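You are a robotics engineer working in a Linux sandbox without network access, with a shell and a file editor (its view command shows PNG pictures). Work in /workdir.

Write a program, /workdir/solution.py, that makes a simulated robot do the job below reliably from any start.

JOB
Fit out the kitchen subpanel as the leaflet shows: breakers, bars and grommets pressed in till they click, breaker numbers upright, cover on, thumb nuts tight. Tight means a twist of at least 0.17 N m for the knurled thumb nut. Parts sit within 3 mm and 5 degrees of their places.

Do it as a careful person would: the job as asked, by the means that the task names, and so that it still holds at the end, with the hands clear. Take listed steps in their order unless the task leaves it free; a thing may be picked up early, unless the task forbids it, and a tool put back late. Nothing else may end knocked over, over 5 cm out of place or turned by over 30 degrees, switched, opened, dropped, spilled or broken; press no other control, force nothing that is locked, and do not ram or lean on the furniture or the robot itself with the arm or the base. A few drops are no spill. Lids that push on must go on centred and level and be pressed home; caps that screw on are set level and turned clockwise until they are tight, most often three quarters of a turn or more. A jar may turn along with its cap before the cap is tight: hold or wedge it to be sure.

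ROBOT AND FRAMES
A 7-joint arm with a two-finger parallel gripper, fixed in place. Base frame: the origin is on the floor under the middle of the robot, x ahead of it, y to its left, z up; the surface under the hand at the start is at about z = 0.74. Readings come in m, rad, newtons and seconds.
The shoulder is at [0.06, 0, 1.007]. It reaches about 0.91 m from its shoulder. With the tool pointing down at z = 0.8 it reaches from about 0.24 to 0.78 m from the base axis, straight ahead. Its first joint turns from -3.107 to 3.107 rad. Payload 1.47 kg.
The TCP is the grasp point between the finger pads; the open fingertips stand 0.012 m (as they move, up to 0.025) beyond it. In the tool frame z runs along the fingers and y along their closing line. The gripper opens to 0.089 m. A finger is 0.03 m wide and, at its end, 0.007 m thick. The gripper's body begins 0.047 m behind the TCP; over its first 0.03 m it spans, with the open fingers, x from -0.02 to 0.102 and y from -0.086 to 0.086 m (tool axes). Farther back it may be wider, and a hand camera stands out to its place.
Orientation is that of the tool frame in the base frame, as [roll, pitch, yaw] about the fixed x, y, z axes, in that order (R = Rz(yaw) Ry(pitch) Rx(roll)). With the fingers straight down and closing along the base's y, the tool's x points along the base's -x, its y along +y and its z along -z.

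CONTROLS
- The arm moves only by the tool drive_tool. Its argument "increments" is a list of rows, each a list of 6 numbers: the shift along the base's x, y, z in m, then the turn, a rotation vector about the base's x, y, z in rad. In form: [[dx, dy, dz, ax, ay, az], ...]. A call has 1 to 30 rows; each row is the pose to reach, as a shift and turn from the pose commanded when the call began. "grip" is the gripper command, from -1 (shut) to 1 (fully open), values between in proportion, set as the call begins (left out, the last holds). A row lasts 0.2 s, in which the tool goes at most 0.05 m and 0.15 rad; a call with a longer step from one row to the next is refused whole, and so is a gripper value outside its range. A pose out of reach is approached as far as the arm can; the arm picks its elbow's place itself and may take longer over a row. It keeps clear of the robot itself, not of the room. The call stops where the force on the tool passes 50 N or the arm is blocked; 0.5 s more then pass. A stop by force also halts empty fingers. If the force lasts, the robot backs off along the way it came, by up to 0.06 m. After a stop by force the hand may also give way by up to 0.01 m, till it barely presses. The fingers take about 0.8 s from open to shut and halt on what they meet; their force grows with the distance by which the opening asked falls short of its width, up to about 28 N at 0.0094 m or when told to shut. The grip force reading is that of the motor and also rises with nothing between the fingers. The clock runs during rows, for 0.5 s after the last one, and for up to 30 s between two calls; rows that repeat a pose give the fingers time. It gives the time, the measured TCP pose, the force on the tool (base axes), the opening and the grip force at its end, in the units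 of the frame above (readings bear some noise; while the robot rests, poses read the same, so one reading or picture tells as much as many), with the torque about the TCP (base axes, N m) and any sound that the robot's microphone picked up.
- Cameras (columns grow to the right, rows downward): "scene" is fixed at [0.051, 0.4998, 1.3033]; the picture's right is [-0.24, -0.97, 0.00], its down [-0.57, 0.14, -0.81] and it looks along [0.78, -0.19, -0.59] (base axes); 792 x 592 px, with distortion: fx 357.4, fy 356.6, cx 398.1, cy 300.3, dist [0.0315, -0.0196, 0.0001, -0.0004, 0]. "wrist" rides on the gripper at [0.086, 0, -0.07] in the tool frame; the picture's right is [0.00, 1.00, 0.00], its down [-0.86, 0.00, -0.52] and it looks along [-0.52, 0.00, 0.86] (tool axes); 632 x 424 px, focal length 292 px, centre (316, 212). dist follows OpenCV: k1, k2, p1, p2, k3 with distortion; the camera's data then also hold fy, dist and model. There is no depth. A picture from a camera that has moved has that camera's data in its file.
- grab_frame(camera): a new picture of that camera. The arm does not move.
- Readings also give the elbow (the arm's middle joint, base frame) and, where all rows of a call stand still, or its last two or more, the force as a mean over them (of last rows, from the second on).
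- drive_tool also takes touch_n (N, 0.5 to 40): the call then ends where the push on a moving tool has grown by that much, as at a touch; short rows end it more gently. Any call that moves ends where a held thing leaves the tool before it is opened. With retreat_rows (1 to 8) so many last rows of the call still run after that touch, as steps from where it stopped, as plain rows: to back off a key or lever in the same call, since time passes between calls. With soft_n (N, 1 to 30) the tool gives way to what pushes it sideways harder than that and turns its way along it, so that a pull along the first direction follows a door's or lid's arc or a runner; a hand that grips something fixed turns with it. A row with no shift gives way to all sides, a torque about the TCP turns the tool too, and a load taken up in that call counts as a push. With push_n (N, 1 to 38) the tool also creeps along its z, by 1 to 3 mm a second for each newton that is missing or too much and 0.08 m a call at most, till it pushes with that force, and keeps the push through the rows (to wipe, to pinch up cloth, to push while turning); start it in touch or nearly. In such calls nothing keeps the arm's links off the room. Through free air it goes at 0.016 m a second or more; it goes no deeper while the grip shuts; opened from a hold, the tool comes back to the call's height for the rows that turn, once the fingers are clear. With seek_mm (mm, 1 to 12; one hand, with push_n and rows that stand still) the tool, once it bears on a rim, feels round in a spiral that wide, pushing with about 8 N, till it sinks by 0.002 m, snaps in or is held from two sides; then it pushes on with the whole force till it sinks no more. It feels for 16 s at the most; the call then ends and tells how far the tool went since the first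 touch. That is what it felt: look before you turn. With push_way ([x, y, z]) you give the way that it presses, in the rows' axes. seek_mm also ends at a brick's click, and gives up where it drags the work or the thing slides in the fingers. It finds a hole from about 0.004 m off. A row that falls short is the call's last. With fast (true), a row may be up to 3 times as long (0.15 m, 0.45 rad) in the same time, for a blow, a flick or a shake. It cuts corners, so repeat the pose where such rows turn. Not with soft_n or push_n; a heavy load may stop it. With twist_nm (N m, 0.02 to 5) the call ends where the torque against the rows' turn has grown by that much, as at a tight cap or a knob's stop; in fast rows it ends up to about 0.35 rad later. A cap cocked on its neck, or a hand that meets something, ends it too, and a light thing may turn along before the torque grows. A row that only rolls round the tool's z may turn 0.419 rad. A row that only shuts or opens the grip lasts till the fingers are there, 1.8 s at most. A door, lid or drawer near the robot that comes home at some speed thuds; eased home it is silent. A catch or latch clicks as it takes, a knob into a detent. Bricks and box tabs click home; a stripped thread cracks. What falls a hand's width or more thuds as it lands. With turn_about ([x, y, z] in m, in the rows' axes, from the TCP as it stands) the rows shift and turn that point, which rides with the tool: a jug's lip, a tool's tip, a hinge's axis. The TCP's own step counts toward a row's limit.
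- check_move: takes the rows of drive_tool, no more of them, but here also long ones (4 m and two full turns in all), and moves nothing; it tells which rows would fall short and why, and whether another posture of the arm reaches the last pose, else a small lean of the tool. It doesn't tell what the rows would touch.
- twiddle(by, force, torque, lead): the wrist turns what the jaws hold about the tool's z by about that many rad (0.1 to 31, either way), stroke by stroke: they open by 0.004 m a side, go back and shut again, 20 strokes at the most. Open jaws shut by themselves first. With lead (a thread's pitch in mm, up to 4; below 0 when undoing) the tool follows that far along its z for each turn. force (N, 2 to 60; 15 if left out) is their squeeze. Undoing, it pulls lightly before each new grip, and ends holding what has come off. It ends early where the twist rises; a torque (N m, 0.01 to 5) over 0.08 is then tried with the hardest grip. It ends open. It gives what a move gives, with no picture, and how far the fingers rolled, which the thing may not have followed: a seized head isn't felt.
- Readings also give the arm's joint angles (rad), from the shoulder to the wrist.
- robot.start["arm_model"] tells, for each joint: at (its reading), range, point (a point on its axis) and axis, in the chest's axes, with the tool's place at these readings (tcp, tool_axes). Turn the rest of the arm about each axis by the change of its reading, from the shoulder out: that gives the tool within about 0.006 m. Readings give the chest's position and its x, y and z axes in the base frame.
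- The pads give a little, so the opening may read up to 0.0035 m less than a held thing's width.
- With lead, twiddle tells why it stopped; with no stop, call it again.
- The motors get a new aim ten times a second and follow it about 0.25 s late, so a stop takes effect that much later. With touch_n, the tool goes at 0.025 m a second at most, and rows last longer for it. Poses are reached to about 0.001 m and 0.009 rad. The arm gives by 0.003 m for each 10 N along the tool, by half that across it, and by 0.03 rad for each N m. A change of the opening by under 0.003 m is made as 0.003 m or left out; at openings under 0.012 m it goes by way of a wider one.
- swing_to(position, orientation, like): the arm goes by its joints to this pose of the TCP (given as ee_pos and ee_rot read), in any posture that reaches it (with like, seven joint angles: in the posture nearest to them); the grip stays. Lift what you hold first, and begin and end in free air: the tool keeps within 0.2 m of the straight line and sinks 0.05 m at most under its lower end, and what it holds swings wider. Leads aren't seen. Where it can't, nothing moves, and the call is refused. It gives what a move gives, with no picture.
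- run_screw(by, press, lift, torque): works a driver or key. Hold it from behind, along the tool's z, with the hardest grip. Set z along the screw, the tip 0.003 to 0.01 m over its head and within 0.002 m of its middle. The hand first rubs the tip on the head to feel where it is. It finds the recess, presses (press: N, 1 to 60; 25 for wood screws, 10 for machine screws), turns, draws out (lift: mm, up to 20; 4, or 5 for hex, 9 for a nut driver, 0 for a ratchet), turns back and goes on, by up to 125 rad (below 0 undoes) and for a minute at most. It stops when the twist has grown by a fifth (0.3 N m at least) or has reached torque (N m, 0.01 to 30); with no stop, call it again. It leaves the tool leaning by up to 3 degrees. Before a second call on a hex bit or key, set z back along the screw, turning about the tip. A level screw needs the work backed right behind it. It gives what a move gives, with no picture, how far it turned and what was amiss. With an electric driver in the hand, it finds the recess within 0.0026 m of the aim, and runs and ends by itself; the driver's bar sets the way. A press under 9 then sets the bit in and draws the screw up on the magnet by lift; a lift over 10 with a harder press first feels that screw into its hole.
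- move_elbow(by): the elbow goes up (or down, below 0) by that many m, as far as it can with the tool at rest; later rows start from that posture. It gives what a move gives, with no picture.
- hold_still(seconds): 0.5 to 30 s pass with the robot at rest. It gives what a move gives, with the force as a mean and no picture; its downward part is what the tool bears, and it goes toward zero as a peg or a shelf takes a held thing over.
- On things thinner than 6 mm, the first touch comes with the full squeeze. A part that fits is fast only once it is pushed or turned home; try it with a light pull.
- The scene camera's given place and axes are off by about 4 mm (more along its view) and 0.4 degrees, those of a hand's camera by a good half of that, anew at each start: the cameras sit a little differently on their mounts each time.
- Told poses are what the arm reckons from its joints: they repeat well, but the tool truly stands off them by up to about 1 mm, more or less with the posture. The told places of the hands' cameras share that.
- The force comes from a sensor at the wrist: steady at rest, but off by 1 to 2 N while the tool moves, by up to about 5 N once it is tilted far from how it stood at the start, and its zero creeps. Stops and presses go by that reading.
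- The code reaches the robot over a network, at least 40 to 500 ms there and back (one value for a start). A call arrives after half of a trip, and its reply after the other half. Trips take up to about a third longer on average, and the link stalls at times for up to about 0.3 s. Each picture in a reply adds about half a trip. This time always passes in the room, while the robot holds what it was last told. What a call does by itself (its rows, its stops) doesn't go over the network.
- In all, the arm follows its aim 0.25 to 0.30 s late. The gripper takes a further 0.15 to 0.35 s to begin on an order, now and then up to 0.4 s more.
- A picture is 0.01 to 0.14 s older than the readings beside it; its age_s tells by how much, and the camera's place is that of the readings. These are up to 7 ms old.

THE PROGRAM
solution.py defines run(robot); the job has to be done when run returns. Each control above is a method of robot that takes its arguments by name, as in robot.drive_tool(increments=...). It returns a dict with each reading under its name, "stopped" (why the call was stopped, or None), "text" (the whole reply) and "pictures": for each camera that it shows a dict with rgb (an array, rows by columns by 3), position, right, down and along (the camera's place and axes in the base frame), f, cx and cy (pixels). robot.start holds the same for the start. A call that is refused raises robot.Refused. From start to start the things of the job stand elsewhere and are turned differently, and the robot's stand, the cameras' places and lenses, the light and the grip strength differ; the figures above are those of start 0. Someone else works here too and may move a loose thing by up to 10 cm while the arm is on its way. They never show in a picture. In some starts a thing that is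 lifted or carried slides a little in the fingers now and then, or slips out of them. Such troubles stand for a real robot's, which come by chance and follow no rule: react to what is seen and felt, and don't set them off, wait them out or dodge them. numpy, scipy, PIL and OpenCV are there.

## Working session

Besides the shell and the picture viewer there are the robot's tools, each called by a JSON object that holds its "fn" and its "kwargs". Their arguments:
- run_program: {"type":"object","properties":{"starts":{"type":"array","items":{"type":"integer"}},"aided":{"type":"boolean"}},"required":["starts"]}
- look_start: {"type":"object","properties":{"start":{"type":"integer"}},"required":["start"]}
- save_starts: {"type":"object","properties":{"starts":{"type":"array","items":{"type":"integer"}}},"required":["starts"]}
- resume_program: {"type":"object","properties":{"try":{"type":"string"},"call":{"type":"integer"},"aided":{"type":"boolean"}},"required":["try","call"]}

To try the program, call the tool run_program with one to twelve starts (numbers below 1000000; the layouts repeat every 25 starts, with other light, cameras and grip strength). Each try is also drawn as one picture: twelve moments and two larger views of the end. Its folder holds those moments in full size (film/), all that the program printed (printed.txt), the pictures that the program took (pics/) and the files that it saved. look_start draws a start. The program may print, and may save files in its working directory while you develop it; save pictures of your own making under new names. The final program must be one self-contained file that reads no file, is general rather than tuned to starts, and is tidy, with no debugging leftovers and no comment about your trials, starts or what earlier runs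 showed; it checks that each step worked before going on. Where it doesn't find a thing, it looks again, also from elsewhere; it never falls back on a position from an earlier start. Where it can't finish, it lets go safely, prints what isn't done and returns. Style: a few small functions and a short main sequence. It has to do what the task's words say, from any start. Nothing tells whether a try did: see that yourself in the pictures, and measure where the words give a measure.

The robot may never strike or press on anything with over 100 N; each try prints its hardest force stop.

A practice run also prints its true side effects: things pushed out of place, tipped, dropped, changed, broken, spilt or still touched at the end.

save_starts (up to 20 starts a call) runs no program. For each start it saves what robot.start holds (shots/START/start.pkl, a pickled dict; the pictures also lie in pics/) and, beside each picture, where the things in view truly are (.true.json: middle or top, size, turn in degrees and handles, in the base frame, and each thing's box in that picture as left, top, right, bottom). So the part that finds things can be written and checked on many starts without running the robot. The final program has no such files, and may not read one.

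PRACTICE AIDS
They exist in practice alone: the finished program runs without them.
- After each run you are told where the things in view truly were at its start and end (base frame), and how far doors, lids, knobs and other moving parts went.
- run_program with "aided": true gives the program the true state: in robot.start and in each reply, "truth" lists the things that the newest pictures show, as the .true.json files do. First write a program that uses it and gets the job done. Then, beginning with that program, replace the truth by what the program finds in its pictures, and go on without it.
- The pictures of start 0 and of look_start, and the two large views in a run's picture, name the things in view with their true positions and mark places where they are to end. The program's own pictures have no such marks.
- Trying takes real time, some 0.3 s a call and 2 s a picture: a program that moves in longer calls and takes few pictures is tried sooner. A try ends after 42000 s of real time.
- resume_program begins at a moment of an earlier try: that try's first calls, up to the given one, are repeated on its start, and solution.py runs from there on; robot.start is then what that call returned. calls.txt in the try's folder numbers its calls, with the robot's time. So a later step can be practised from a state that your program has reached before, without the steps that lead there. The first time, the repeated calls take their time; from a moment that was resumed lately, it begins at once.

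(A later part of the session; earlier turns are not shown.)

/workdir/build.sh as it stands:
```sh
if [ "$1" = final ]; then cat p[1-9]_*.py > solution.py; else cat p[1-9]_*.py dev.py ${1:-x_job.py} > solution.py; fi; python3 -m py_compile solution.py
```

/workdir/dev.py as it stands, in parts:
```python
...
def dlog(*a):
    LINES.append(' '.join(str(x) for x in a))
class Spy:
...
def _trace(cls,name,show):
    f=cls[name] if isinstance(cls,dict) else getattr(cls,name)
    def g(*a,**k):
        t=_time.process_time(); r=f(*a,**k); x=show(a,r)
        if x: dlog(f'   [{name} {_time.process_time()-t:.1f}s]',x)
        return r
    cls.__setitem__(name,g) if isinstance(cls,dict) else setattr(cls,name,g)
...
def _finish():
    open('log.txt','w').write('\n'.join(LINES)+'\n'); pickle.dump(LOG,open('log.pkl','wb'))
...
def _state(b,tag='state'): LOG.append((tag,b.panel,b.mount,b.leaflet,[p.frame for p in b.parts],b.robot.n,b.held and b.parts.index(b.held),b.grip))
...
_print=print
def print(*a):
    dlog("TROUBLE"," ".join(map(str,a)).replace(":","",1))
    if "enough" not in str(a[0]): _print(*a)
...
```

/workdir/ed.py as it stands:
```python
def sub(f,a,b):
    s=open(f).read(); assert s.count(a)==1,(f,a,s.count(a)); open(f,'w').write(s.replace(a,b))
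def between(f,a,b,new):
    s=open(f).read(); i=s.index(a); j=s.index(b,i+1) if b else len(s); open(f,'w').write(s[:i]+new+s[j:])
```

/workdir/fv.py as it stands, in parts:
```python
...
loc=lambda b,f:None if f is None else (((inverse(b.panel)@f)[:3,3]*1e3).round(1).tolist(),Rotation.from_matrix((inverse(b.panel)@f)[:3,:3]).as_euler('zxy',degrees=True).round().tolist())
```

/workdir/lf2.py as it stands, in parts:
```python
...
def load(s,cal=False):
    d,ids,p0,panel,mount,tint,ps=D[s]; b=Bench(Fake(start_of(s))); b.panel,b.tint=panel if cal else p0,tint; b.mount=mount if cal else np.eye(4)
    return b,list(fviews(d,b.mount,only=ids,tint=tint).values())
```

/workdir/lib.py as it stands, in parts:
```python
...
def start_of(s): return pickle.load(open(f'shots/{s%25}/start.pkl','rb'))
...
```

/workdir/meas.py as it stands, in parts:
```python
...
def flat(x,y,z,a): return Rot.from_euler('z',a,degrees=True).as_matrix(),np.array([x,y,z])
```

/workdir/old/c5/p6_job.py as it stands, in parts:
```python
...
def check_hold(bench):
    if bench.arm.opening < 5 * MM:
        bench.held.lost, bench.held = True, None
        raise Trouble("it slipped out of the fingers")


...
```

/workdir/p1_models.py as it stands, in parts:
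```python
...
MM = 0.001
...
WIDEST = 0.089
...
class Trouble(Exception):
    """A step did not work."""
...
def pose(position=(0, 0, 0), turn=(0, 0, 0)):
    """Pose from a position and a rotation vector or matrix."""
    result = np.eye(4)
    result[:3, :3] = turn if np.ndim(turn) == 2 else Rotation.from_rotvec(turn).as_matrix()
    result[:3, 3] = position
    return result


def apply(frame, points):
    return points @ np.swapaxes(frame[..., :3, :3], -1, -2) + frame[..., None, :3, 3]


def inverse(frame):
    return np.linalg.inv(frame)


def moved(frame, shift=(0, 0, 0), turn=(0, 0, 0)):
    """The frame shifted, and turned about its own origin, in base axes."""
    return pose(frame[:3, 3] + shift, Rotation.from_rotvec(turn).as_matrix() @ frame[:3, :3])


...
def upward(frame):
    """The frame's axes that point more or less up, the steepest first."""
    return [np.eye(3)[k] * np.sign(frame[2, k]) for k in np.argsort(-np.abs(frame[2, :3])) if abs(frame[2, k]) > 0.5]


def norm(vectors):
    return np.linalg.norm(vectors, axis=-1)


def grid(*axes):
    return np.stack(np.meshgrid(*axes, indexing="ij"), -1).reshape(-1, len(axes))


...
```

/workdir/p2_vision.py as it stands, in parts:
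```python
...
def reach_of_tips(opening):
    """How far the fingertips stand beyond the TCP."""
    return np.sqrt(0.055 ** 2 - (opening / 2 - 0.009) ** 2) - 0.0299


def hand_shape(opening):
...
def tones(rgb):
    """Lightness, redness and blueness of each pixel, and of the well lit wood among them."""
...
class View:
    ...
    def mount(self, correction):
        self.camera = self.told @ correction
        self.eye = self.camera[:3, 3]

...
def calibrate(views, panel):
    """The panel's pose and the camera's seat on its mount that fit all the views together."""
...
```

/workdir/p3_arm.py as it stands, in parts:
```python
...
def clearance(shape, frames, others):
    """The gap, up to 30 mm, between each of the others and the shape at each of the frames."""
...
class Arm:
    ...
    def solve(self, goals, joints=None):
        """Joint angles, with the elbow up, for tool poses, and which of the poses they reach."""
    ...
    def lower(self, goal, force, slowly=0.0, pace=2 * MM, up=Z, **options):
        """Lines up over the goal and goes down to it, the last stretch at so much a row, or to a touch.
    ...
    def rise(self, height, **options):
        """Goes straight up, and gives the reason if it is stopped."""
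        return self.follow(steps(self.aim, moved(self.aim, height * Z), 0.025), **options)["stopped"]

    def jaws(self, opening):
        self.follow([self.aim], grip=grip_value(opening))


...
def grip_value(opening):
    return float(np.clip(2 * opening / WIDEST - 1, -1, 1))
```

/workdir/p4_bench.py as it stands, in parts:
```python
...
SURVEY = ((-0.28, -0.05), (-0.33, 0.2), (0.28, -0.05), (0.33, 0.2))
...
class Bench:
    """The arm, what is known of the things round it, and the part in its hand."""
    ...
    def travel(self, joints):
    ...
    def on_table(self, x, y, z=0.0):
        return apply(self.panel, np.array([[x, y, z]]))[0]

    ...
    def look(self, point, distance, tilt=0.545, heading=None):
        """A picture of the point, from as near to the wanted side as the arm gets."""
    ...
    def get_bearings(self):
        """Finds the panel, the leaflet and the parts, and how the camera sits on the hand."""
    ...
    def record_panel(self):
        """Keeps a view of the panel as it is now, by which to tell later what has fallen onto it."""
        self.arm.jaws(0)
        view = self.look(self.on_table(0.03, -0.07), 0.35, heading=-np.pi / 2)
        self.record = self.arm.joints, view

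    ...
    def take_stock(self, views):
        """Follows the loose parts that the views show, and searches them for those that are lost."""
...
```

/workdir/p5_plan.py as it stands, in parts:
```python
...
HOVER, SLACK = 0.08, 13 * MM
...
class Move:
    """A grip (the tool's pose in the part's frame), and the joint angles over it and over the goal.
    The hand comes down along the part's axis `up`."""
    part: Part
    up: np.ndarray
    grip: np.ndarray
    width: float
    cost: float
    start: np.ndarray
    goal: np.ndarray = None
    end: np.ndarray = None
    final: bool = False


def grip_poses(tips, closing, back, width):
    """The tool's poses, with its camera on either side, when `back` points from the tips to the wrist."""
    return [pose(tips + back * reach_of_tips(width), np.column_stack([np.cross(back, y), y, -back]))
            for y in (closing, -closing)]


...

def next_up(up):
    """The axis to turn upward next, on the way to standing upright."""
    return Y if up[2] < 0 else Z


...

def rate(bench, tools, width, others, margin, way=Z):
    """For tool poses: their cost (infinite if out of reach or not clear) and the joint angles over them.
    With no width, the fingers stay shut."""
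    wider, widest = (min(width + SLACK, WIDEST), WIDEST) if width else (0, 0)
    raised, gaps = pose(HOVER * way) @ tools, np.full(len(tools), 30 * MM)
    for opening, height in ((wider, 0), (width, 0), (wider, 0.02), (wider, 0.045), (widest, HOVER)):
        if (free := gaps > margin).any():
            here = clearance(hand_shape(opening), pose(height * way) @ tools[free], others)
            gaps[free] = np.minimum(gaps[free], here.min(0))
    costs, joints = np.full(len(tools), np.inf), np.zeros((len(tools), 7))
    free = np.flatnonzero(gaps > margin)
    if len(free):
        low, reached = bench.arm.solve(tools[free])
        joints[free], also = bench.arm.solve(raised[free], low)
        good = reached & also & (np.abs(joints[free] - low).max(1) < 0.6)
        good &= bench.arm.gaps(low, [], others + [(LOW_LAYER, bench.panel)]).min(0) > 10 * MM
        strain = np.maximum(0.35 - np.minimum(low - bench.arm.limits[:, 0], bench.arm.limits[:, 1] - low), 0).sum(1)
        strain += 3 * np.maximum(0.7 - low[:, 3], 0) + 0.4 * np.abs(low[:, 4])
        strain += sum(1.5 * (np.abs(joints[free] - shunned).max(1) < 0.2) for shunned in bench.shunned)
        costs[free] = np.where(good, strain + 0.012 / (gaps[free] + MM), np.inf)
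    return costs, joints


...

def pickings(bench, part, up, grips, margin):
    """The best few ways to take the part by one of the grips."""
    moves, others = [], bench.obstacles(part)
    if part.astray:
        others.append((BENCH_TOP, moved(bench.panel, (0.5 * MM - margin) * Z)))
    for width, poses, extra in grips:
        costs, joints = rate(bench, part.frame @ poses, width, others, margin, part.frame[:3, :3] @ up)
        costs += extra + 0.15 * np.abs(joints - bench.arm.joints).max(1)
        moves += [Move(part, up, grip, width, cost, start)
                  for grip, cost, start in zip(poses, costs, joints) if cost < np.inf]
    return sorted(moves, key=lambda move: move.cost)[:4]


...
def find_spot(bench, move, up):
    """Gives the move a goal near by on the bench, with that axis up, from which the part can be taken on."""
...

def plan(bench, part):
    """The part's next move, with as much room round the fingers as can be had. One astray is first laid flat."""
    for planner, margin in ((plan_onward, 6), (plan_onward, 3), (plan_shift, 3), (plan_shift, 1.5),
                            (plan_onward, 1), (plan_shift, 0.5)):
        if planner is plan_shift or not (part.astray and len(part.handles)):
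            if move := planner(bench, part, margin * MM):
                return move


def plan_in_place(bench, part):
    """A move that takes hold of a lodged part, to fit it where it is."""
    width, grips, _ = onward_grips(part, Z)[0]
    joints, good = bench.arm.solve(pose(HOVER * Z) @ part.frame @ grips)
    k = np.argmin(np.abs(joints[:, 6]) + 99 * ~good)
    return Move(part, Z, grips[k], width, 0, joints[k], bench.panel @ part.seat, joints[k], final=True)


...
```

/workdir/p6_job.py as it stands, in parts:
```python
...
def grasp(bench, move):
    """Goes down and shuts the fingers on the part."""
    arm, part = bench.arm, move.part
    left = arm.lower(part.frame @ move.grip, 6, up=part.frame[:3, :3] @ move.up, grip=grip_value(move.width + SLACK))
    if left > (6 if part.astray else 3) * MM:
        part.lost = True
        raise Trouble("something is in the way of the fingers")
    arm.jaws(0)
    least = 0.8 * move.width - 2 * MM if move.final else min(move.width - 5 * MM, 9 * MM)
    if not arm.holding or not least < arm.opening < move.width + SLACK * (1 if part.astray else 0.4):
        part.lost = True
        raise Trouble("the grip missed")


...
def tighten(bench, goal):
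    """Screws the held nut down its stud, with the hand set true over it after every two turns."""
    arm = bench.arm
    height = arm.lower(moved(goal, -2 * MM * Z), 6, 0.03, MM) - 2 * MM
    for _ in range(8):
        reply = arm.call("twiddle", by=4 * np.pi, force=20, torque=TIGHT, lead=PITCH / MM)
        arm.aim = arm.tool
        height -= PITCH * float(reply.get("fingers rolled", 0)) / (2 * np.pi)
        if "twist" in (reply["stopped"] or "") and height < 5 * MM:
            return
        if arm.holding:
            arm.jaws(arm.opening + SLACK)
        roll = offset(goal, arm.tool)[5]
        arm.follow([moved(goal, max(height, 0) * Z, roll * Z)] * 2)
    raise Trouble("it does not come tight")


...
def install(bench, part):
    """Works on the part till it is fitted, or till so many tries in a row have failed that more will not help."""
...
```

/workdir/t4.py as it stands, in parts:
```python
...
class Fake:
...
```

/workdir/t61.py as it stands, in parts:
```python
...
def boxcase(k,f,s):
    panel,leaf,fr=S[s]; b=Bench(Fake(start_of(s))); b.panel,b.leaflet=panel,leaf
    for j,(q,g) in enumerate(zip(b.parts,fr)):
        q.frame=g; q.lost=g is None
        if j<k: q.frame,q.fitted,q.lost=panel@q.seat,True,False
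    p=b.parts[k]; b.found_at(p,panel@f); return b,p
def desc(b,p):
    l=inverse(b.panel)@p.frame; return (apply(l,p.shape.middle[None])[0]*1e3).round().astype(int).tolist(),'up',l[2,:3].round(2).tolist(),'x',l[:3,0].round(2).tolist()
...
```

```bash
cd /workdir && ls p[1-9]_*.py && python3 - <<'E'
from ed import *
import glob
f=glob.glob('p5_*.py')[0]
sub(f,'''    The hand comes down along the part's axis `up`."""''','''    The hand comes down along `up` (in the part's frame), with the fingers `slack` wider than needed."""''')
sub(f,'''    start: np.ndarray
    goal: np.ndarray = None''','''    start: np.ndarray
    slack: float = SLACK
    goal: np.ndarray = None''')
sub(f,'''def next_up(up):''','''def pinches(part, block, closing, up):
    """(width, grips, costs) for pinching the block by any edge or corner of it."""
    points = grid(*np.linspace(*block, 9).T)
    width, middle, poses, costs = np.ptp(points @ closing), block.mean(0), [], []
    for lean in np.radians(range(-36, 37, 12)):
        back = Rotation.from_rotvec(closing * lean).apply(up)
        side = np.cross(closing, back)
        across, heights = (points - middle) @ side, (points - middle) @ back
        for aside, depth in grid(np.arange(-40, 41, 4), [4.5, 7, 10, 14]) * MM:
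            if (under := np.abs(across - aside) < 11 * MM).any():
                tips = middle + aside * side + (heights[under].max() - depth) * back
                share = np.mean((np.abs(across - aside) < 15 * MM) & (heights > heights[under].max() - depth))
                poses += grip_poses(tips, closing, back, width)
                costs += [abs(lean) + 0.03 / depth - np.log(share)] * 2
    fits = clearance(hand_shape(width + MM), np.array(poses), [(part.shape, np.eye(4))])[0] > 0.4 * MM
    return width, np.array(poses)[fits], np.array(costs)[fits]


def next_up(up):''')
sub(f,'''def rate(bench, tools, width, others, margin, way=Z):''','''def rate(bench, tools, width, others, margin, way=Z, slack=SLACK):''')
sub(f,'''(min(width + SLACK, WIDEST), WIDEST)''','''(min(width + slack, WIDEST), WIDEST)''')
sub(f,'''def pickings(bench, part, up, grips, margin):''','''def pickings(bench, part, up, grips, margin, slack=SLACK):''')
sub(f,'''margin, part.frame[:3, :3] @ up)''','''margin, part.frame[:3, :3] @ up, slack)''')
sub(f,'''Move(part, up, grip, width, cost, start)''','''Move(part, up, grip, width, cost, start, slack)''')
sub(f,'''def plan(bench, part):''','''def plan_fishing(bench, part, margin):
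    """A move that gets the part out of a narrow place, with the fingers hardly open, and lays it on the bench."""
    moves, vertical = [], part.frame[2, :3]
    for block, axis, skew in itertools.product(part.handles, np.eye(3), np.radians([0, 15, -15])):
        if abs(axis @ vertical) < 0.7:
            up = np.cross(axis, np.cross(vertical, axis))
            up /= norm(up)
            width, grips, costs = pinches(part, block, Rotation.from_rotvec(up * skew).apply(axis), up)
            if width < 0.082 and len(grips):
                moves += pickings(bench, part, up, [(width, grips, costs + 4 * abs(skew))], margin, 2.5 * MM + 3 * margin)
    for move in sorted(moves, key=lambda move: move.cost)[:6]:
        for up in upward(pose(turn=np.pi * X) @ inverse(move.grip)):
            if find_spot(bench, move, up):
                return move


def plan(bench, part):''')
sub(f,'''return Move(part, Z, grips[k], width, 0, joints[k], bench.panel @ part.seat, joints[k], final=True)''','''return Move(part, Z, grips[k], width, 0, joints[k], goal=bench.panel @ part.seat, end=joints[k], final=True)''')
E
cat > t62.py <<'E'
from t61 import *
seed=int(sys.argv[1]); C=Counter(); only=pickle.load(open(f'bad{seed}.pkl','rb'))
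for i,(k,f) in enumerate(pickle.load(open(f'settle{seed}.pkl','rb'))):
    if i not in only: continue
    b,p=boxcase(k,f,i%25); t=time.time()
    for mg in (1.5,.5):
        m=plan_fishing(b,p,mg*MM)
        if m: break
    C[p.name.split()[-1],mg if m else None]+=1
    print(i,p.name,*desc(b,p),m and (mg,round(m.width*1e3),round(m.cost,1),'tip z',round((apply(inverse(b.panel)@p.frame@m.grip,np.array([[0,0,reach_of_tips(m.width)]]))[0,2])*1e3)),f'{time.time()-t:.0f}s',flush=True)
print(C)
E
export OMP_NUM_THREADS=1 OPENBLAS_NUM_THREADS=1; time (timeout 560 python3 t62.py 1 > o1.txt 2>&1 & timeout 560 python3 t62.py 2 > o2.txt 2>&1; wait); cat o1.txt; cat o2.txt
```

```text
p1_models.py
p2_vision.py
p3_arm.py
p4_bench.py
p5_plan.py
p6_job.py
p7_main.py
5 white bar [49, 79, 30] up [-0.0, 0.02, -1.0] x [-1.0, -0.03, -0.0] None 7s
6 green bar [-102, 46, 30] up [-0.0, -0.0, 1.0] x [-0.06, 1.0, -0.0] (0.5, 27, np.float64(16.7), 'tip z', 36) 9s
9 white bar [-8, 78, 30] up [0.0, -0.0, 1.0] x [1.0, -0.02, 0.0] None 12s
10 green bar [17, -23, 51] up [-0.96, -0.27, 0.0] x [0.03, -0.27, -0.96] (1.5, 30, np.float64(5.4), 'tip z', 70) 5s
12 right grommet [90, -74, 30] up [1.0, 0.0, 0.0] x [0.0, -0.0, 1.0] None 4s
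19 green bar [33, -27, 29] up [0.0, -0.83, 0.56] x [1.0, 0.0, 0.0] (1.5, 70, np.float64(13.2), 'tip z', 36) 6s
20 left grommet [-13, -28, 31] up [-0.0, 0.57, -0.82] x [1.0, -0.01, -0.0] (1.5, 30, np.float64(10.5), 'tip z', 45) 4s
21 right grommet [6, -27, 29] up [-0.0, 0.0, 1.0] x [1.0, -0.02, -0.0] (1.5, 30, np.float64(14.3), 'tip z', 43) 4s
22 white bar [-49, -55, 28] up [-0.0, 0.89, 0.46] x [1.0, 0.0, -0.0] (1.5, 72, np.float64(11.2), 'tip z', 33) 5s
23 green bar [72, -25, 32] up [-0.0, -0.38, 0.92] x [1.0, 0.07, -0.0] None 12s
24 left grommet [99, -16, 29] up [0.0, 0.0, 1.0] x [-0.02, -1.0, 0.0] None 4s
25 right grommet [-96, -70, 31] up [1.0, 0.0, 0.07] x [-0.05, -0.05, 1.0] None 4s
31 white bar [-21, -25, 30] up [0.0, -0.0, 1.0] x [1.0, 0.06, 0.0] (1.5, 66, np.float64(7.8), 'tip z', 38) 6s
34 right grommet [-1, -33, 31] up [-0.69, -0.73, -0.0] x [0.67, -0.29, -0.69] None 6s
44 white bar [-36, -66, 31] up [-0.0, -0.57, 0.83] x [0.99, 0.1, -0.0] (1.5, 70, np.float64(7.5), 'tip z', 29) 6s
47 right grommet [-51, -70, 29] up [0.0, 0.0, 1.0] x [1.0, -0.02, 0.0] None 5s
58 green bar [48, -26, 30] up [0.0, 0.23, -0.97] x [1.0, -0.04, 0.0] (1.5, 72, np.float64(10.9), 'tip z', 31) 5s
64 right grommet [-86, -25, 29] up [-0.0, -0.0, -1.0] x [-0.98, 0.17, -0.0] None 5s
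70 white bar [-43, -28, 30] up [0.0, 0.0, 1.0] x [1.0, -0.03, 0.0] (1.5, 66, np.float64(9.3), 'tip z', 43) 6s
71 green bar [-34, 77, 30] up [-0.0, 0.0, -1.0] x [1.0, -0.04, -0.0] None 8s
72 left grommet [-47, -69, 48] up [-0.85, 0.29, 0.43] x [0.33, -0.4, -0.85] (1.5, 16, np.float64(6.1), 'tip z', 54) 3s
74 white bar [-59, -26, 30] up [-0.0, 0.0, 1.0] x [1.0, 0.04, -0.0] (1.5, 66, np.float64(10.2), 'tip z', 40) 6s
76 left grommet [-8, -72, 29] up [-0.0, 0.0, 1.0] x [0.97, -0.25, -0.0] None 5s
77 right grommet [92, 77, 29] up [0.0, 0.0, 1.0] x [1.0, -0.06, 0.0] None 4s
97 green bar [47, -30, 31] up [0.0, 0.34, 0.94] x [1.0, 0.06, 0.0] (1.5, 10, np.float64(9.2), 'tip z', 40) 7s
99 right grommet [14, -26, 30] up [1.0, -0.0, 0.0] x [0.0, 0.0, 1.0] (1.5, 28, np.float64(14.1), 'tip z', 45) 3s
101 green bar [74, -116, 17] up [0.0, -0.35, 0.94] x [1.0, 0.03, 0.0] (1.5, 70, np.float64(5.1), 'tip z', 10) 6s
102 left grommet [96, 24, 30] up [1.0, 0.0, 0.0] x [0.0, 0.0, 1.0] None 5s
Counter({('bar', 1.5): 10, ('grommet', None): 9, ('bar', None): 4, ('grommet', 1.5): 4, ('bar', 0.5): 1})
6 green bar [48, -51, 28] up [0.01, -0.99, -0.11] x [0.99, -0.12, 0.01] (1.5, 70, np.float64(8.4), 'tip z', 27) 5s
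18 white bar [-71, 78, 30] up [-0.0, 0.0, 1.0] x [1.0, -0.02, -0.0] None 10s
21 right grommet [-96, -25, 32] up [-0.85, 0.53, -0.0] x [-0.0, -0.53, -0.85] None 5s
22 white bar [-32, -72, 25] up [-0.0, 0.93, -0.38] x [1.0, -0.0, -0.0] (1.5, 70, np.float64(7.2), 'tip z', 27) 5s
25 right grommet [94, 75, 29] up [-0.0, -0.0, 1.0] x [1.0, -0.07, -0.0] None 4s
33 left grommet [-49, -76, 29] up [-0.0, -0.0, 1.0] x [0.99, -0.1, -0.0] (0.5, 24, np.float64(13.1), 'tip z', 32) 5s
35 white bar [-22, -24, 30] up [-0.0, 0.0, 1.0] x [1.0, -0.03, -0.0] (1.5, 66, np.float64(7.7), 'tip z', 38) 5s
37 left grommet [57, -28, 35] up [-0.0, -0.95, 0.32] x [1.0, 0.0, -0.0] (0.5, 30, np.float64(10.9), 'tip z', 37) 5s
48 white bar [-55, -61, 29] up [0.0, 1.0, -0.01] x [0.99, 0.14, 0.0] (1.5, 73, np.float64(16.2), 'tip z', 32) 4s
57 white bar [95, 51, 30] up [-0.0, 0.0, 1.0] x [0.11, -0.99, -0.0] None 10s
58 green bar [46, -31, 25] up [0.0, -0.9, -0.43] x [1.0, -0.0, 0.0] (1.5, 74, np.float64(10.0), 'tip z', 28) 6s
60 right grommet [-58, -69, 29] up [0.0, 0.0, 1.0] x [1.0, -0.02, 0.0] None 5s
61 white bar [-44, -53, 29] up [0.0, 1.0, -0.0] x [0.85, 0.53, 0.0] (1.5, 30, np.float64(12.2), 'tip z', 30) 4s
62 green bar [33, -32, 25] up [0.0, 0.97, 0.24] x [1.0, -0.0, 0.0] (1.5, 66, np.float64(13.7), 'tip z', 28) 6s
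63 left grommet [46, -27, 30] up [-1.0, -0.0, -0.0] x [0.0, 0.0, -1.0] (1.5, 31, np.float64(15.4), 'tip z', 45) 3s
64 right grommet [47, -72, 29] up [-0.0, 0.99, -0.14] x [1.0, -0.0, -0.0] None 5s
71 green bar [47, -45, 28] up [0.0, -0.87, 0.49] x [1.0, 0.0, 0.0] (1.5, 74, np.float64(11.0), 'tip z', 30) 5s
75 green bar [-65, 76, 30] up [0.0, 0.18, -0.98] x [-1.0, -0.01, 0.0] None 7s
76 left grommet [-89, -69, 29] up [0.0, -0.0, 1.0] x [0.88, -0.48, 0.0] None 4s
77 right grommet [9, -70, 29] up [-0.0, 0.0, 1.0] x [0.98, -0.21, -0.0] None 5s
83 white bar [-39, 77, 30] up [0.0, -0.0, 1.0] x [1.0, -0.02, 0.0] (0.5, 27, np.float64(20.1), 'tip z', 38) 11s
86 right grommet [42, -69, 29] up [-0.0, -0.0, 1.0] x [1.0, 0.01, -0.0] None 5s
87 white bar [-61, -37, 33] up [0.08, -0.82, -0.56] x [-0.94, 0.34, 0.08] (1.5, 70, np.float64(6.1), 'tip z', 34) 4s
88 green bar [28, -32, 25] up [0.0, 0.97, 0.23] x [1.0, 0.0, 0.0] None 12s
90 right grommet [-53, 76, 30] up [-1.0, 0.0, 0.0] x [0.0, 0.0, -1.0] None 4s
97 green bar [56, -31, 25] up [-0.0, 0.9, -0.43] x [-1.0, -0.0, -0.0] (1.5, 74, np.float64(9.8), 'tip z', 28) 6s
98 left grommet [0, -73, 29] up [-0.0, -0.0, 1.0] x [1.0, 0.1, -0.0] None 5s
100 white bar [-71, -76, 54] up [-0.95, 0.26, -0.15] x [0.0, 0.3, -0.95] (1.5, 30, np.float64(5.4), 'tip z', 73) 7s
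101 green bar [-30, -32, 31] up [0.0, 0.7, 0.72] x [1.0, -0.0, 0.0] (1.5, 71, np.float64(15.2), 'tip z', 45) 7s
Counter({('bar', 1.5): 12, ('grommet', None): 9, ('bar', None): 4, ('grommet', 0.5): 2, ('grommet', 1.5): 1, ('bar', 0.5): 1})
real	2m51.788s
user	4m58.102s
sys	0m27.613s
```

```bash
cd /workdir && cat > t63.py <<'E'
from t61 import *
import inspect
src=open('p5_plan.py').read()
a=src.index('def pinches'); src1=src[a:src.index('def next_up')].replace('np.arange(-40, 41, 4), [4.5, 7, 10, 14]','np.arange(-40, 41, 1.5), [4.5, 7, 10]')
a=src.index('def plan_fishing'); src2=src[a:src.index('def plan(')].replace('[0, 15, -15]','[0, 6,-6,13, -13,22,-22,32,-32]')
exec(src1+src2)
seed=int(sys.argv[1]); C=Counter(); only=[int(l.split()[0]) for l in open(f'n{seed}.txt') if ' None ' in l and l[0].isdigit()]
for i,(k,f) in enumerate(pickle.load(open(f'settle{seed}.pkl','rb'))):
    if i not in only: continue
    b,p=boxcase(k,f,i%25); t=time.time()
    for mg in (.5,):
        m=plan_fishing(b,p,mg*MM)
        if m: break
    C[p.name.split()[-1],mg if m else None]+=1
    print(i,p.name,*desc(b,p),m and (mg,round(m.width*1e3),round(m.cost,1),'tip z',round((apply(inverse(b.panel)@p.frame@m.grip,np.array([[0,0,reach_of_tips(m.width)]]))[0,2])*1e3),'lean',round(np.degrees(np.arccos(-(p.frame@m.grip)[2,2])))),f'{time.time()-t:.0f}s',flush=True)
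print(C)
E
cp o1.txt n1.txt; cp o2.txt n2.txt
export OMP_NUM_THREADS=1 OPENBLAS_NUM_THREADS=1; time (timeout 560 python3 t63.py 1 > o1.txt 2>&1 & timeout 560 python3 t63.py 2 > o2.txt 2>&1; wait); cat o1.txt; cat o2.txt
```

```text
5 white bar [49, 79, 30] up [-0.0, 0.02, -1.0] x [-1.0, -0.03, -0.0] None 22s
9 white bar [-8, 78, 30] up [0.0, -0.0, 1.0] x [1.0, -0.02, 0.0] (0.5, 34, np.float64(18.1), 'tip z', 39, 'lean', 12) 34s
12 right grommet [90, -74, 30] up [1.0, 0.0, 0.0] x [0.0, -0.0, 1.0] (0.5, 29, np.float64(16.5), 'tip z', 38, 'lean', 0) 14s
23 green bar [72, -25, 32] up [-0.0, -0.38, 0.92] x [1.0, 0.07, -0.0] (0.5, 67, np.float64(13.9), 'tip z', 30, 'lean', 0) 38s
24 left grommet [99, -16, 29] up [0.0, 0.0, 1.0] x [-0.02, -1.0, 0.0] None 15s
25 right grommet [-96, -70, 31] up [1.0, 0.0, 0.07] x [-0.05, -0.05, 1.0] None 13s
34 right grommet [-1, -33, 31] up [-0.69, -0.73, -0.0] x [0.67, -0.29, -0.69] None 22s
47 right grommet [-51, -70, 29] up [0.0, 0.0, 1.0] x [1.0, -0.02, 0.0] None 17s
64 right grommet [-86, -25, 29] up [-0.0, -0.0, -1.0] x [-0.98, 0.17, -0.0] None 17s
71 green bar [-34, 77, 30] up [-0.0, 0.0, -1.0] x [1.0, -0.04, -0.0] None 24s
76 left grommet [-8, -72, 29] up [-0.0, 0.0, 1.0] x [0.97, -0.25, -0.0] (0.5, 30, np.float64(19.3), 'tip z', 38, 'lean', 12) 15s
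77 right grommet [92, 77, 29] up [0.0, 0.0, 1.0] x [1.0, -0.06, 0.0] None 13s
102 left grommet [96, 24, 30] up [1.0, 0.0, 0.0] x [0.0, 0.0, 1.0] None 15s
Counter({('grommet', None): 7, ('bar', None): 2, ('bar', 0.5): 2, ('grommet', 0.5): 2})
18 white bar [-71, 78, 30] up [-0.0, 0.0, 1.0] x [1.0, -0.02, -0.0] None 30s
21 right grommet [-96, -25, 32] up [-0.85, 0.53, -0.0] x [-0.0, -0.53, -0.85] None 17s
25 right grommet [94, 75, 29] up [-0.0, -0.0, 1.0] x [1.0, -0.07, -0.0] None 14s
57 white bar [95, 51, 30] up [-0.0, 0.0, 1.0] x [0.11, -0.99, -0.0] (0.5, 34, np.float64(17.7), 'tip z', 38, 'lean', 12) 33s
60 right grommet [-58, -69, 29] up [0.0, 0.0, 1.0] x [1.0, -0.02, 0.0] None 15s
64 right grommet [47, -72, 29] up [-0.0, 0.99, -0.14] x [1.0, -0.0, -0.0] (0.5, 40, np.float64(19.2), 'tip z', 35, 'lean', 32) 16s
75 green bar [-65, 76, 30] up [0.0, 0.18, -0.98] x [-1.0, -0.01, 0.0] None 22s
76 left grommet [-89, -69, 29] up [0.0, -0.0, 1.0] x [0.88, -0.48, 0.0] None 14s
77 right grommet [9, -70, 29] up [-0.0, 0.0, 1.0] x [0.98, -0.21, -0.0] (0.5, 26, np.float64(14.8), 'tip z', 33, 'lean', 0) 17s
86 right grommet [42, -69, 29] up [-0.0, -0.0, 1.0] x [1.0, 0.01, -0.0] (0.5, 34, np.float64(19.4), 'tip z', 46, 'lean', 36) 17s
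88 green bar [28, -32, 25] up [0.0, 0.97, 0.23] x [1.0, 0.0, 0.0] (0.5, 73, np.float64(15.7), 'tip z', 29, 'lean', 12) 36s
90 right grommet [-53, 76, 30] up [-1.0, 0.0, 0.0] x [0.0, 0.0, -1.0] None 14s
98 left grommet [0, -73, 29] up [-0.0, -0.0, 1.0] x [1.0, 0.1, -0.0] (0.5, 30, np.float64(15.4), 'tip z', 33, 'lean', 0) 15s
Counter({('grommet', None): 5, ('grommet', 0.5): 4, ('bar', None): 2, ('bar', 0.5): 2})
real	4m19.942s
user	7m26.379s
sys	0m56.825s
```

```bash
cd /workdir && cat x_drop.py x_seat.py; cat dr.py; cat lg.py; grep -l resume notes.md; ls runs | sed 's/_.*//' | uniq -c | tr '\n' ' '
```

```text
def run(robot):
    b=Bench(Spy(robot)); rng=np.random.default_rng(int(abs(robot.start['pictures']['wrist']['rgb'].astype(int).sum()))%100000)
    todo=set(rng.choice(12,4,replace=False).tolist()); real=carry
    def staged(bench,move):
        i=bench.parts.index(move.part)
        if i in todo and (move.final or rng.random()<.5):
            arm=bench.arm; kind=rng.choice(['box','box','rim','cover','part'])
            others=[p for p in bench.loose_parts() if p is not move.part and not p.lost and p.shape is not COVER and apply(inverse(bench.panel),p.middle[None])[0,1]>-.08]
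            if i==9: kind='own'; place=bench.parts[9].middle+(bench.on_table(0,0)-bench.parts[9].middle)*rng.choice([.1,.3,.6,.9])
            elif kind=='box': place=bench.on_table(rng.uniform(-.1,.1),rng.uniform(-.06,.075))
            elif kind=='rim': place=bench.on_table(rng.choice([-1,1])*rng.uniform(.11,.14),rng.uniform(-.06,.09))
            elif kind=='cover' or not others: place=bench.parts[9].middle+np.r_[rng.uniform(-.07,.07,2),0]
            else: place=others[rng.integers(len(others))].middle+np.r_[rng.uniform(-.02,.02,2),0]
            fr=arm.tool@inverse(bench.grip); c=apply(fr,move.part.shape.corners).reshape(-1,3)
            shift=place-c.mean(0); shift[2]=TABLE+(.1 if kind in('box','rim','own') or i>9 else .075)-c[:,2].min()
            j,good=arm.solve(np.array([moved(arm.tool,shift)]),arm.joints[None])
            if good[0] and arm.gaps(j,bench.carried(),bench.obstacles()).min()>.008:
                todo.discard(i); bench.travel(j[0]); arm.jaws(WIDEST); dlog('DROP',move.part.name,kind); print('DROP',move.part.name,kind); check_hold(bench)
        return real(bench,move)
    globals()['carry']=staged
    try:
        b.get_bearings(); _state(b)
        for p in b.parts:
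            try: install(b,p)
            except Trouble as t: print(t)
            _finish()
            if b.held: break
        print('NOT DONE',[p.name for p in b.parts if not p.fitted])
        for p in b.parts[10:]:
            if p.fitted and not b.held:
                arm=b.arm; tools=p.frame@NUT.twins@grip_poses(p.tips+2*MM*Z,Y,Z,p.width)[0]; j,good=arm.solve(pose(HOVER*Z)@tools); k=np.argmin(abs(j[:,6])+9*~good)
                b.travel(j[k]); arm.jaws(WIDEST); b.snap(); arm.lower(tools[k],6,grip=grip_value(.04)); arm.jaws(0); a=arm.tool
                r=arm.follow([moved(arm.aim,turn=-Z*t) for t in np.linspace(.01,.3,30)],twist_nm=0.17)
                dlog('TORQUE',p.name,r['stopped'],offset(a,arm.tool)[5].round(3),r['moment']); arm.jaws(.045); arm.rise(HOVER); b.snap()
    finally:
        _finish()
def run(robot):
    b=Bench(Spy(robot)); rng=np.random.default_rng(int(abs(robot.start['pictures']['wrist']['rgb'].astype(int).sum()))%100000)
    todo={int(rng.integers(5)),int(rng.integers(5)),5+int(rng.integers(2)),7,8,10,11}; real=enter; calls={}
    def staged(bench,seat):
        part=bench.held; i=bench.parts.index(part)
        if i in todo:
            todo.discard(i); arm=bench.arm; h=rng.uniform(part.entry+3*MM,.055)
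            arm.lower(moved(seat@bench.grip,h*Z),3); arm.jaws(arm.opening+7*MM)
            dlog('DROP',part.name,round(h*1e3),repr(arm.sounds)); _print('DROP',part.name,round(h*1e3)); bench.check_hold()
        return real(bench,seat)
    globals()['enter']=staged; rf=Bench.find
    def find(s,p,least):
        calls[p]=calls.get(p,0)+1
        if calls[p]>4: raise Trouble('enough')
        rf(s,p,least)
    Bench.find=find
    try:
        b.get_bearings(); _state(b)
        for p in b.parts:
            try: install(b,p)
            except Trouble as t: print(t)
            _finish()
            if b.held or (p.shape is COVER and not p.fitted): break
        print('NOT DONE',[p.name for p in b.parts if not p.fitted])
    finally:
        _finish()
from lib import *
import re
P={p.name:p for p in parts_in_order()}
for d in sorted(glob.glob('runs/'+sys.argv[1]+'*')):
    L=pickle.load(open(d+'/log.pkl','rb')); panel=[l for l in L if l[0]=='state'][0][1]; lines=open(d+'/log.txt').read().split('\n'); PIC=[l for l in L if l[0]=='pic']; n=0
    for k,l in enumerate(lines):
        m=re.match(r'(\d+) ',l)
        if m: n=int(m.group(1))
        if l.startswith('DROP'):
            name=' '.join(l.split()[1:-1]); p=P[name]; before={tuple(t['centre']) for e in PIC if e[1]<n for t in e[4] or []}
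            T=next((t for e in PIC if e[1]>n for t in e[4] or [] if key(p) in t['name'] and 'leaflet' not in t['name'] and tuple(t['centre']) not in before and min([norm(np.array(t['centre'])-b) for b in before])>.004),None)
            ev=''; e=n
            for x in lines[k+2:]:
                if x.startswith('MOVE') and name not in x and ev.endswith('.') : break
                m=re.match(r'(\d+) ',x)
                if m: e=int(m.group(1))
                if x.startswith('MOVE '+name): ev+='F' if 'True' in x else 'A' if 'astray' in x else 'm'
                elif x.startswith('MOVE'): ev+='r'
                elif x.startswith('PUSH'): ev+='P'
                elif x.startswith('TROUBLE '+name): ev+={'grip':'g','not found':'?','not where':'w','no way':'X','in the way':'b','slipped':'s','its place':'p'}.get(next((w for w in('grip','not found','not where','no way','in the way','slipped','its place') if w in x),''),'t')
                elif x.startswith('TROUBLE'): break
                elif x.startswith('   seated'): ev+='.'; break
                if len(ev)>22: break
            print(d[-2:],n,name,l.split()[-1],T and ((apply(inverse(panel),np.array([T['centre']]))[0]*1e3).round().astype(int).tolist(),T['tilt']),ev)
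import sys,re,glob
d=glob.glob('runs/'+sys.argv[1])[0]; a,b=int(sys.argv[2]),int(sys.argv[3]); brief=len(sys.argv)>4; n=0
for l in open(d+'/log.txt'):
    m=re.match(r'(\d+) ',l)
    if m: n=int(m.group(1))
    if not a<=n<=b or '[recognise' in l or '[route' in l: continue
    if brief and m and not re.search('stopped in|REFUSED|sound|click|thud|twiddle',l): continue
    l=re.sub(r"'increments': |'like': \[[^]]*\]|drive_tool |\['mean force: [^']*'\]|'mean force: [^']*',? ?",'',l.rstrip())
    l=l.replace('([0.0, 0.0, 0.0, 0.0, 0.0, 0.0], 1)','').replace('the force on the tool changed by as much as was asked','TOUCH').replace('; the commanded pose is now the measured one','')
    l=re.sub(r"(\d\.\d{4})\d+",r"\1",l); l=re.sub(r"; the commanded pose (now lies|is)[^\[]*",' ',l); l=l.replace(', ',',').replace('swing_to {}','sw')
    l=re.sub(r'\["stopped in row \d+: TOUCH $','',l); l=re.sub(r",?'stopped in row[^']*'",'',l)
    if brief: l=re.sub(r' M \[[^]]*\]','',l)
    print(l[:420])
      1 003       1 004       1 006       1 007       4 008       2 009      12 010       1 011       4 012       4 013       6 014      12 015      12 016      10 017      12 018      12 019       8 020       6 021      12 022      12 023      12 024      12 025       2 026      12 027 
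```

```bash
cd /workdir && python3 - <<'E'
from ed import *
f='p5_plan.py'
between(f,'def pinches','def next_up','''def pinches(part, block, closing, up):
    """(width, grips, costs) for pinching the block by any edge or corner; the more of it the pads cover, the better."""
    points = grid(*np.linspace(*block, 9).T) - block.mean(0)
    width, grips, costs = np.ptp(points @ closing), [], []
    for lean in np.radians(range(-36, 37, 12)):
        back = Rotation.from_rotvec(closing * lean).apply(up)
        side, heights = np.cross(closing, back), points @ back
        for aside, depth in grid(np.arange(-42, 43, 1.5), [5.5, 8, 12]) * MM:
            beside = np.abs(points @ side - aside)
            if beside.min() < 11 * MM:
                level = heights[beside < 11 * MM].max() - depth
                grips += grip_poses(block.mean(0) + aside * side + level * back, closing, back, width)
                costs += [abs(lean) + 0.03 / depth - np.log(np.mean((beside < 15 * MM) & (heights > level)))] * 2
    grips, costs = np.array(grips), np.array(costs)
    fits = clearance(hand_shape(width + MM), grips, [(part.shape, np.eye(4))])[0] > 0.4 * MM
    return width, grips[fits], costs[fits]


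''')
between(f,'def plan_fishing','def plan(','''def plan_fishing(bench, part, margin):
    """A move that gets a part out of a narrow place, with the fingers hardly open, and lays it on the bench."""
    moves, vertical, slack = [], part.frame[2, :3], 2.5 * MM + 3 * margin
    for block, axis, skew in itertools.product(part.handles, np.eye(3), np.radians([0, 6, -6, 14, -14, 25, -25])):
        up = np.cross(axis, np.cross(vertical, axis))
        if norm(up) > 0.7:
            up /= norm(up)
            width, grips, costs = pinches(part, block, Rotation.from_rotvec(up * skew).apply(axis), up)
            if width + slack < WIDEST and len(grips):
                moves += pickings(bench, part, up, [(width, grips, costs + 5 * abs(skew))], margin, slack)
    for move in sorted(moves, key=lambda move: move.cost)[:6]:
        for up in upward(pose(turn=np.pi * X) @ inverse(move.grip)):
            if find_spot(bench, move, up):
                return move


''')
between(f,'def plan(','def plan_in_place','''def plan(bench, part):
    """The part's next move, with as much room round the fingers as can be had. One astray is first laid flat."""
    if part.astray and len(part.handles):
        planners = (plan_shift, 3), (plan_shift, 1.5), (plan_fishing, 1.5), (plan_shift, 0.5), (plan_fishing, 0.5)
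    else:
        planners = ((plan_onward, 6), (plan_onward, 3), (plan_shift, 3), (plan_shift, 1.5), (plan_onward, 1),
                    (plan_shift, 0.5))
    for planner, margin in planners:
        if move := planner(bench, part, margin * MM):
            return move


''')
f='p6_job.py'
sub(f,'''    left = arm.lower(part.frame @ move.grip, 6, up=part.frame[:3, :3] @ move.up, grip=grip_value(move.width + SLACK))''',
'''    opening = grip_value(move.width + move.slack)
    left = arm.lower(part.frame @ move.grip, 6, up=part.frame[:3, :3] @ move.up, grip=opening)''')
sub(f,'''        arm.jaws(arm.opening + SLACK)
    arm.rise(HOVER)
    if bench.held:''','''        arm.jaws(arm.opening + move.slack)
    arm.rise(HOVER)
    if bench.held:''')
E
cat > x_box.py <<'E'
def run(robot):
    b=Bench(Spy(robot)); rng=np.random.default_rng(int(abs(robot.start['pictures']['wrist']['rgb'].astype(int).sum()))%100000)
    todo=[5,6,7,8]; real=carry; calls={}
    def staged(bench,move):
        i=bench.parts.index(move.part)
        if i in todo and move.final:
            arm=bench.arm; todo.remove(i); bench.travel(move.end)
            d=np.r_[rng.uniform(-.045,.045),rng.uniform(-.012,.028) if i<7 else rng.uniform(.012,.06),0]
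            j,good=arm.solve(np.array([moved(arm.tool,bench.panel[:3,:3]@d,Z*rng.normal()*.25)]),arm.joints[None])
            if good[0]: bench.travel(j[0])
            arm.jaws(arm.opening+12*MM); dlog('DROP',move.part.name,'box'); _print('DROP',move.part.name); calls[move.part]=0; bench.check_hold()
        return real(bench,move)
    globals()['carry']=staged; rf=Bench.find
    def find(s,p,least):
        calls[p]=calls.get(p,0)+1
        if calls[p]>5: raise Trouble('enough')
        rf(s,p,least)
    Bench.find=find
    _trace(globals(),'plan_fishing',lambda a,r:('FISH',a[2],r and (round(r.width*1e3),round(r.cost,1))))
    try:
        b.get_bearings(); _state(b)
        for p in b.parts[:9]:
            try: install(b,p)
            except Trouble as t: print(t)
            _finish()
            if b.held: break
        print('NOT DONE',[p.name for p in b.parts[:9] if not p.fitted])
    finally:
        _finish()
E
cat > x_res.py <<'E'
def run(robot):
    import pickle
    st=pickle.load(open('/workdir/shots/1/start.pkl','rb')); _print(sorted(robot.start), list(robot.start.get('pictures',{})))
    for k in ('arm_model',):
        if k not in robot.start: _print('no model')
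E
sh build.sh x_res.py
export OMP_NUM_THREADS=1 OPENBLAS_NUM_THREADS=1; cat > t64.py <<'E'
from fv import *
panel,leaf,P=pickle.load(open('s276.pkl','rb')); b=Bench(Fake(start_of(276))); b.panel,b.leaflet=panel,leaf
for q,(f,l,ft,a) in zip(b.parts,P): q.frame,q.lost,q.fitted,q.astray=f,l,ft,a
p=b.parts[5]; t=time.time(); m=plan(b,p); print(time.time()-t, m and (m.width,m.slack,m.cost,loc(b,p.frame@m.grip),loc(b,m.goal)))
E
python3 t64.py
```

```text
31.731498956680298 (np.float64(0.07), 0.007000000000000001, np.float64(10.0562909810327), ([-35.5, -36.2, 48.3], [90.0, 12.0, 180.0]), ([-220.0, 30.0, 0.0], [75.0, -0.0, 0.0]))
```

```bash
cd /workdir && python3 - <<'E'
import pickle,numpy as np
panel,leaf,P=pickle.load(open('s276.pkl','rb'))
open('x_res.py','w').write(f'''def run(robot):
    _print(sorted(robot.start))
    b=Bench(Spy(robot)); _trace(globals(),'plan_fishing',lambda a,r:('FISH',a[2],r and (round(r.width*1e3),round(r.cost,1))))
    try:
        b.panel=np.array({panel.round(6).tolist()}); b.leaflet=np.array({leaf.round(6).tolist()})
        v=b.look(b.on_table(0,0.02),0.37,heading=-np.pi/2); b.tint=tones(v.rgb)[1][1:]
        views=[v]+[b.look(b.on_table(0,0,0.03),0.22,0,h) for h in (np.pi,0)]+[b.look(b.on_table(*place),0.37) for place in SURVEY]
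        b.panel,b.mount=calibrate(views,b.panel)
        for v in views: v.mount(b.mount)
        for p in b.parts[:5]: p.frame,p.lost,p.fitted=b.panel@p.seat,False,True
        p=b.parts[5]; p.frame,p.lost,p.astray=np.array({P[5][0].round(6).tolist()}),False,True
        b.take_stock(views); b.record_panel(); _state(b)
        install(b,p); _print('fitted',p.fitted)
    finally:
        _finish()
''')
E
sh build.sh x_res.py
```

```text
(no output)
```

{"fn": "resume_program", "kwargs": {"try": "027_start276", "call": 269, "aided": false}}

```text
start 276: the program crashed; ended at 932 s after 94 calls; force stops 2, the hardest at 64 N; side effects: none; picture: runs/028_start276/film.png
truly, at the start (base frame, m): steel panel cover middle [0.557, 0.078, 0.763], turned -49.0 degrees; grey double breaker middle [0.122, 0.629, 0.771], turned -154.0 degrees; red breaker middle [0.411, 0.476, 0.771], turned -126.0 degrees; blue breaker middle [0.351, 0.688, 0.752], turned -74.0 degrees; red breaker middle [0.216, 0.477, 0.752], turned -146.0 degrees; yellow breaker middle [0.098, 0.42, 0.752], turned 121.0 degrees; white neutral bar middle [0.28, 0.214, 0.747], turned -51.0 degrees; green ground bar middle [0.516, 0.295, 0.747], turned -130.0 degrees; cable grommet middle [0.477, 0.39, 0.748], turned -127.0 degrees; cable grommet middle [0.735, 0.23, 0.748], turned -68.0 degrees; knurled thumb nut middle [0.316, 0.597, 0.748], turned -53.0 degrees; knurled thumb nut middle [0.057, 0.526, 0.748], turned 34.0 degrees; subpanel leaflet middle [0.606, 0.504, 0.873], turned -39.0 degrees
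truly, at the end (base frame, m): steel panel cover middle [0.557, 0.078, 0.763], turned -49.0 degrees; grey double breaker middle [0.321, 0.407, 0.793], turned -45.0 degrees; red breaker middle [0.39, 0.338, 0.793], turned -45.0 degrees; blue breaker middle [0.37, 0.358, 0.793], turned -45.0 degrees; red breaker middle [0.351, 0.378, 0.793], turned -45.0 degrees; yellow breaker middle [0.41, 0.318, 0.793], turned -45.0 degrees; white neutral bar middle [0.299, 0.356, 0.77], turned -45.0 degrees; green ground bar middle [0.652, 0.275, 0.747], turned -58.0 degrees; cable grommet middle [0.477, 0.39, 0.748], turned -127.0 degrees; cable grommet middle [0.735, 0.23, 0.748], turned -68.0 degrees; knurled thumb nut middle [0.316, 0.597, 0.748], turned -53.0 degrees; knurled thumb nut middle [0.057, 0.526, 0.748], turned 34.0 degrees; subpanel leaflet middle [0.703, 0.436, 0.873], turned -35.0 degrees; chrome bell cover middle [0.7, -0.007, 0.758], turned -45.0 degrees; chrome bell cover middle [0.636, -0.071, 0.758], turned -45.0 degrees
['arm_model', 'chest axes', 'chest position', 'clock', 'ee_pos', 'ee_rot', 'elbow', 'finger_force', 'force', 'joint angles', "joints allow a turn about the tool's z of", 'mean force', 'moment', 'pictures', 'stopped', 'text', 'width']
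white bar: the arm does not get there
white bar: the arm does not get there
white bar: there is no clear way for the arm
white bar: there is no clear way for the arm
white bar: there is no clear way for the arm
white bar: there is no clear way for the arm
white bar: there is no clear way for the arm
white bar: there is no clear way for the arm
Traceback (most recent call last):
  File "solution.py", line 1706, in run
    install(b,p); _print('fitted',p.fitted)
    ~~~~~~~^^^^^
  File "solution.py", line 1606, in install
    raise Trouble(f"the {part.name} could not be fitted")
<run_path>.Trouble: the white bar could not be fitted
```

```bash
cd /workdir && python3 lg.py 028_start276 0 40 | cut -c1-330; ls runs/028_start276; sed -n 266,285p runs/028_start276/calls.txt
```

```text
1 sw [0.3305,0.3380,1.0048] REFUSED it found no way there; nothing moved
2 sw [0.3430,0.3702,0.9601] REFUSED it found no way there; nothing moved
3 sw [0.3488,0.4061,0.8918] REFUSED it found no way there; nothing moved
4 sw [0.3862,0.3937,1.0042] REFUSED it found no way there; nothing moved
5 sw [0.2922,0.3882,0.8291] REFUSED it found no way there; nothing moved
6 sw [0.2520,0.3934,1.0811] REFUSED it found no way there; nothing moved
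7 sw [0.3196,0.3643,1.0048] REFUSED it found no way there; nothing moved
8 sw [0.3065,0.4268,0.9287] REFUSED it found no way there; nothing moved
9 sw [0.3046,0.3422,0.8251] REFUSED it found no way there; nothing moved
10 sw [0.2573,0.3404,0.9291] REFUSED it found no way there; nothing moved
11 sw [0.3520,0.3796,0.9227] REFUSED it found no way there; nothing moved
12 sw [0.2701,0.3735,0.9324] REFUSED it found no way there; nothing moved
13 pic
14 sw [0.3624,0.3303,0.8873] REFUSED it found no way there; nothing moved
15 sw [0.3498,0.3032,0.8635] REFUSED it found no way there; nothing moved
16 sw [0.2855,0.4912,0.9297] REFUSED it found no way there; nothing moved
17 sw t 515.2 [0.3832,0.3101,0.8766] F [0.3,-0.4,0.0] M [0.07,0.03,-0.01] w 0.0 22.5 2.0
18 pic
19 pic
20 pic
21 pic
22 sw t 544.3 [0.5081,0.2693,1.2174] F [0.1,-0.6,0.2] M [0.09,0.03,0.01] w 0.0 22.5 2.47
23 sw t 548.4 [0.5345,0.0723,1.0737] F [0.2,-0.2,0.3] M [0.03,0.02,-0.01] w 0.0 22.8 1.86
24 sw t 551.1 [0.5109,0.0397,1.353] F [0.1,-0.8,0.1] M [0.09,0.04,0.02] w 0.0 22.4 2.45
25 sw t 552.6 [0.5374,0.088,1.1459] F [0.1,-0.6,0.2] M [0.08,0.03,0.0] w 0.0 22.5 2.2
26 sw t 555.5 [0.5052,0.075,1.0046] F [0.2,-0.2,-0.1] M [0.05,0.04,-0.01] w 0.0 22.6 1.95
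27 pic
28 sw t 560.5 [0.7606,-0.1253,1.1967] F [0.4,-0.5,0.3] M [0.04,0.1,0.0] w 0.0 21.9 2.39
29 sw t 564.3 [0.8603,-0.0748,1.0252] F [0.1,-0.9,0.3] M [0.08,0.03,0.04] w 0.0 22.2 1.98
30 sw t 566.1 [0.8643,-0.0047,1.1438] F [0.1,-0.5,0.3] M [0.05,0.06,0.02] w 0.0 22.6 2.34
31 sw t 567.9 [0.7978,0.2112,0.9168] F [0.4,-1.3,0.4] M [0.17,0.08,0.03] w 0.0 22.4 2.52
32 sw t 571.2 [0.6827,0.2723,1.0057] F [0.5,-0.6,0.3] M [0.08,0.09,-0.01] w 0.0 22.5 1.93
33 pic
   [calibrate 1.1s] (([342.4,349.9,740.3],[-45.0,0.0,0.1]),[1.27,-0.46,-0.37,-2.79,4.68,3.44])
   [search 1.4s] ('green bar',None)
   [search 2.3s] ('cover',([345.2,-40.3,12.2],[-2.8,0.0,-0.1]))
   [search 1.8s] ('left grommet',([367.6,205.7,8.7],[-90.1,66.4,-90.1]))
   [search 8.3s] ('right grommet',([80.2,125.4,8.3],[-90.0,8.9,-90.1]))
   [search 1.5s] ('left nut',([-327.6,-78.4,-0.3],[147.0,0.0,-0.1]))
   [search 6.7s] ('right nut',([-193.4,155.9,0.0],[135.0,0.0,-0.1]))
34 {,'grip': -1.0} t 595.4 [0.6827,0.2723,1.006] F [0.4,-0.6,0.4] M [0.09,0.09,-0.01] w 0.0 22.6
35 sw t 598.9 [0.5611,0.2659,0.8634] F [0.1,-0.6,0.2] M [0.09,0.01,-0.01] w 0.0 22.4 2.4
36 sw t 602.9 [0.5011,0.3202,0.8033] F [2.4,-1.1,0.2] M [0.03,0.06,0.01] w 0.0 0.1 2.15 the force on the tool passed its limit at 64 N (the readings are from after the stop)
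37 sw t 606.1 [0.5428,0.2996,0.7788] F [0.2,-0.2,0.8] M [0.05,0.05,0.0] w 0.0 0.1 0.72 the force on the tool passed its limit at 50 N (the readings are from after the stop)
38 sw t 611.1 [0.7648,0.3079,0.887] F [0.1,-0.9,0.6] M [0.08,0.09,0.04] w 0.0 0.1 1.94
39 sw t 615.4 [0.5563,0.588,1.1393] F [-0.2,-1.5,0.5] M [0.04,0.03,-0.02] w 0.0 0.0 2.65
40 sw t 617.5 [0.3899,0.6243,1.0055] F [-0.1,-0.8,0.5] M [0.09,-0.03,-0.05] w 0.0 0.0 2.53
calls.txt
film
film.png
log.pkl
log.txt
pics
printed.txt
solution.py
266 503.4 s swing_to
267 504.8 s drive_tool
268 506.2 s drive_tool
269 507.8 s drive_tool
270 510.4 s grab_frame
271 515.2 s swing_to
272 515.3 s grab_frame
273 522.3 s grab_frame
274 528.4 s grab_frame
275 534.7 s grab_frame
276 544.3 s swing_to
277 548.4 s swing_to
278 551.1 s swing_to
279 552.6 s swing_to
280 555.5 s swing_to
281 555.6 s grab_frame
282 560.5 s swing_to
283 564.3 s swing_to
284 566.1 s swing_to
285 567.9 s swing_to
```

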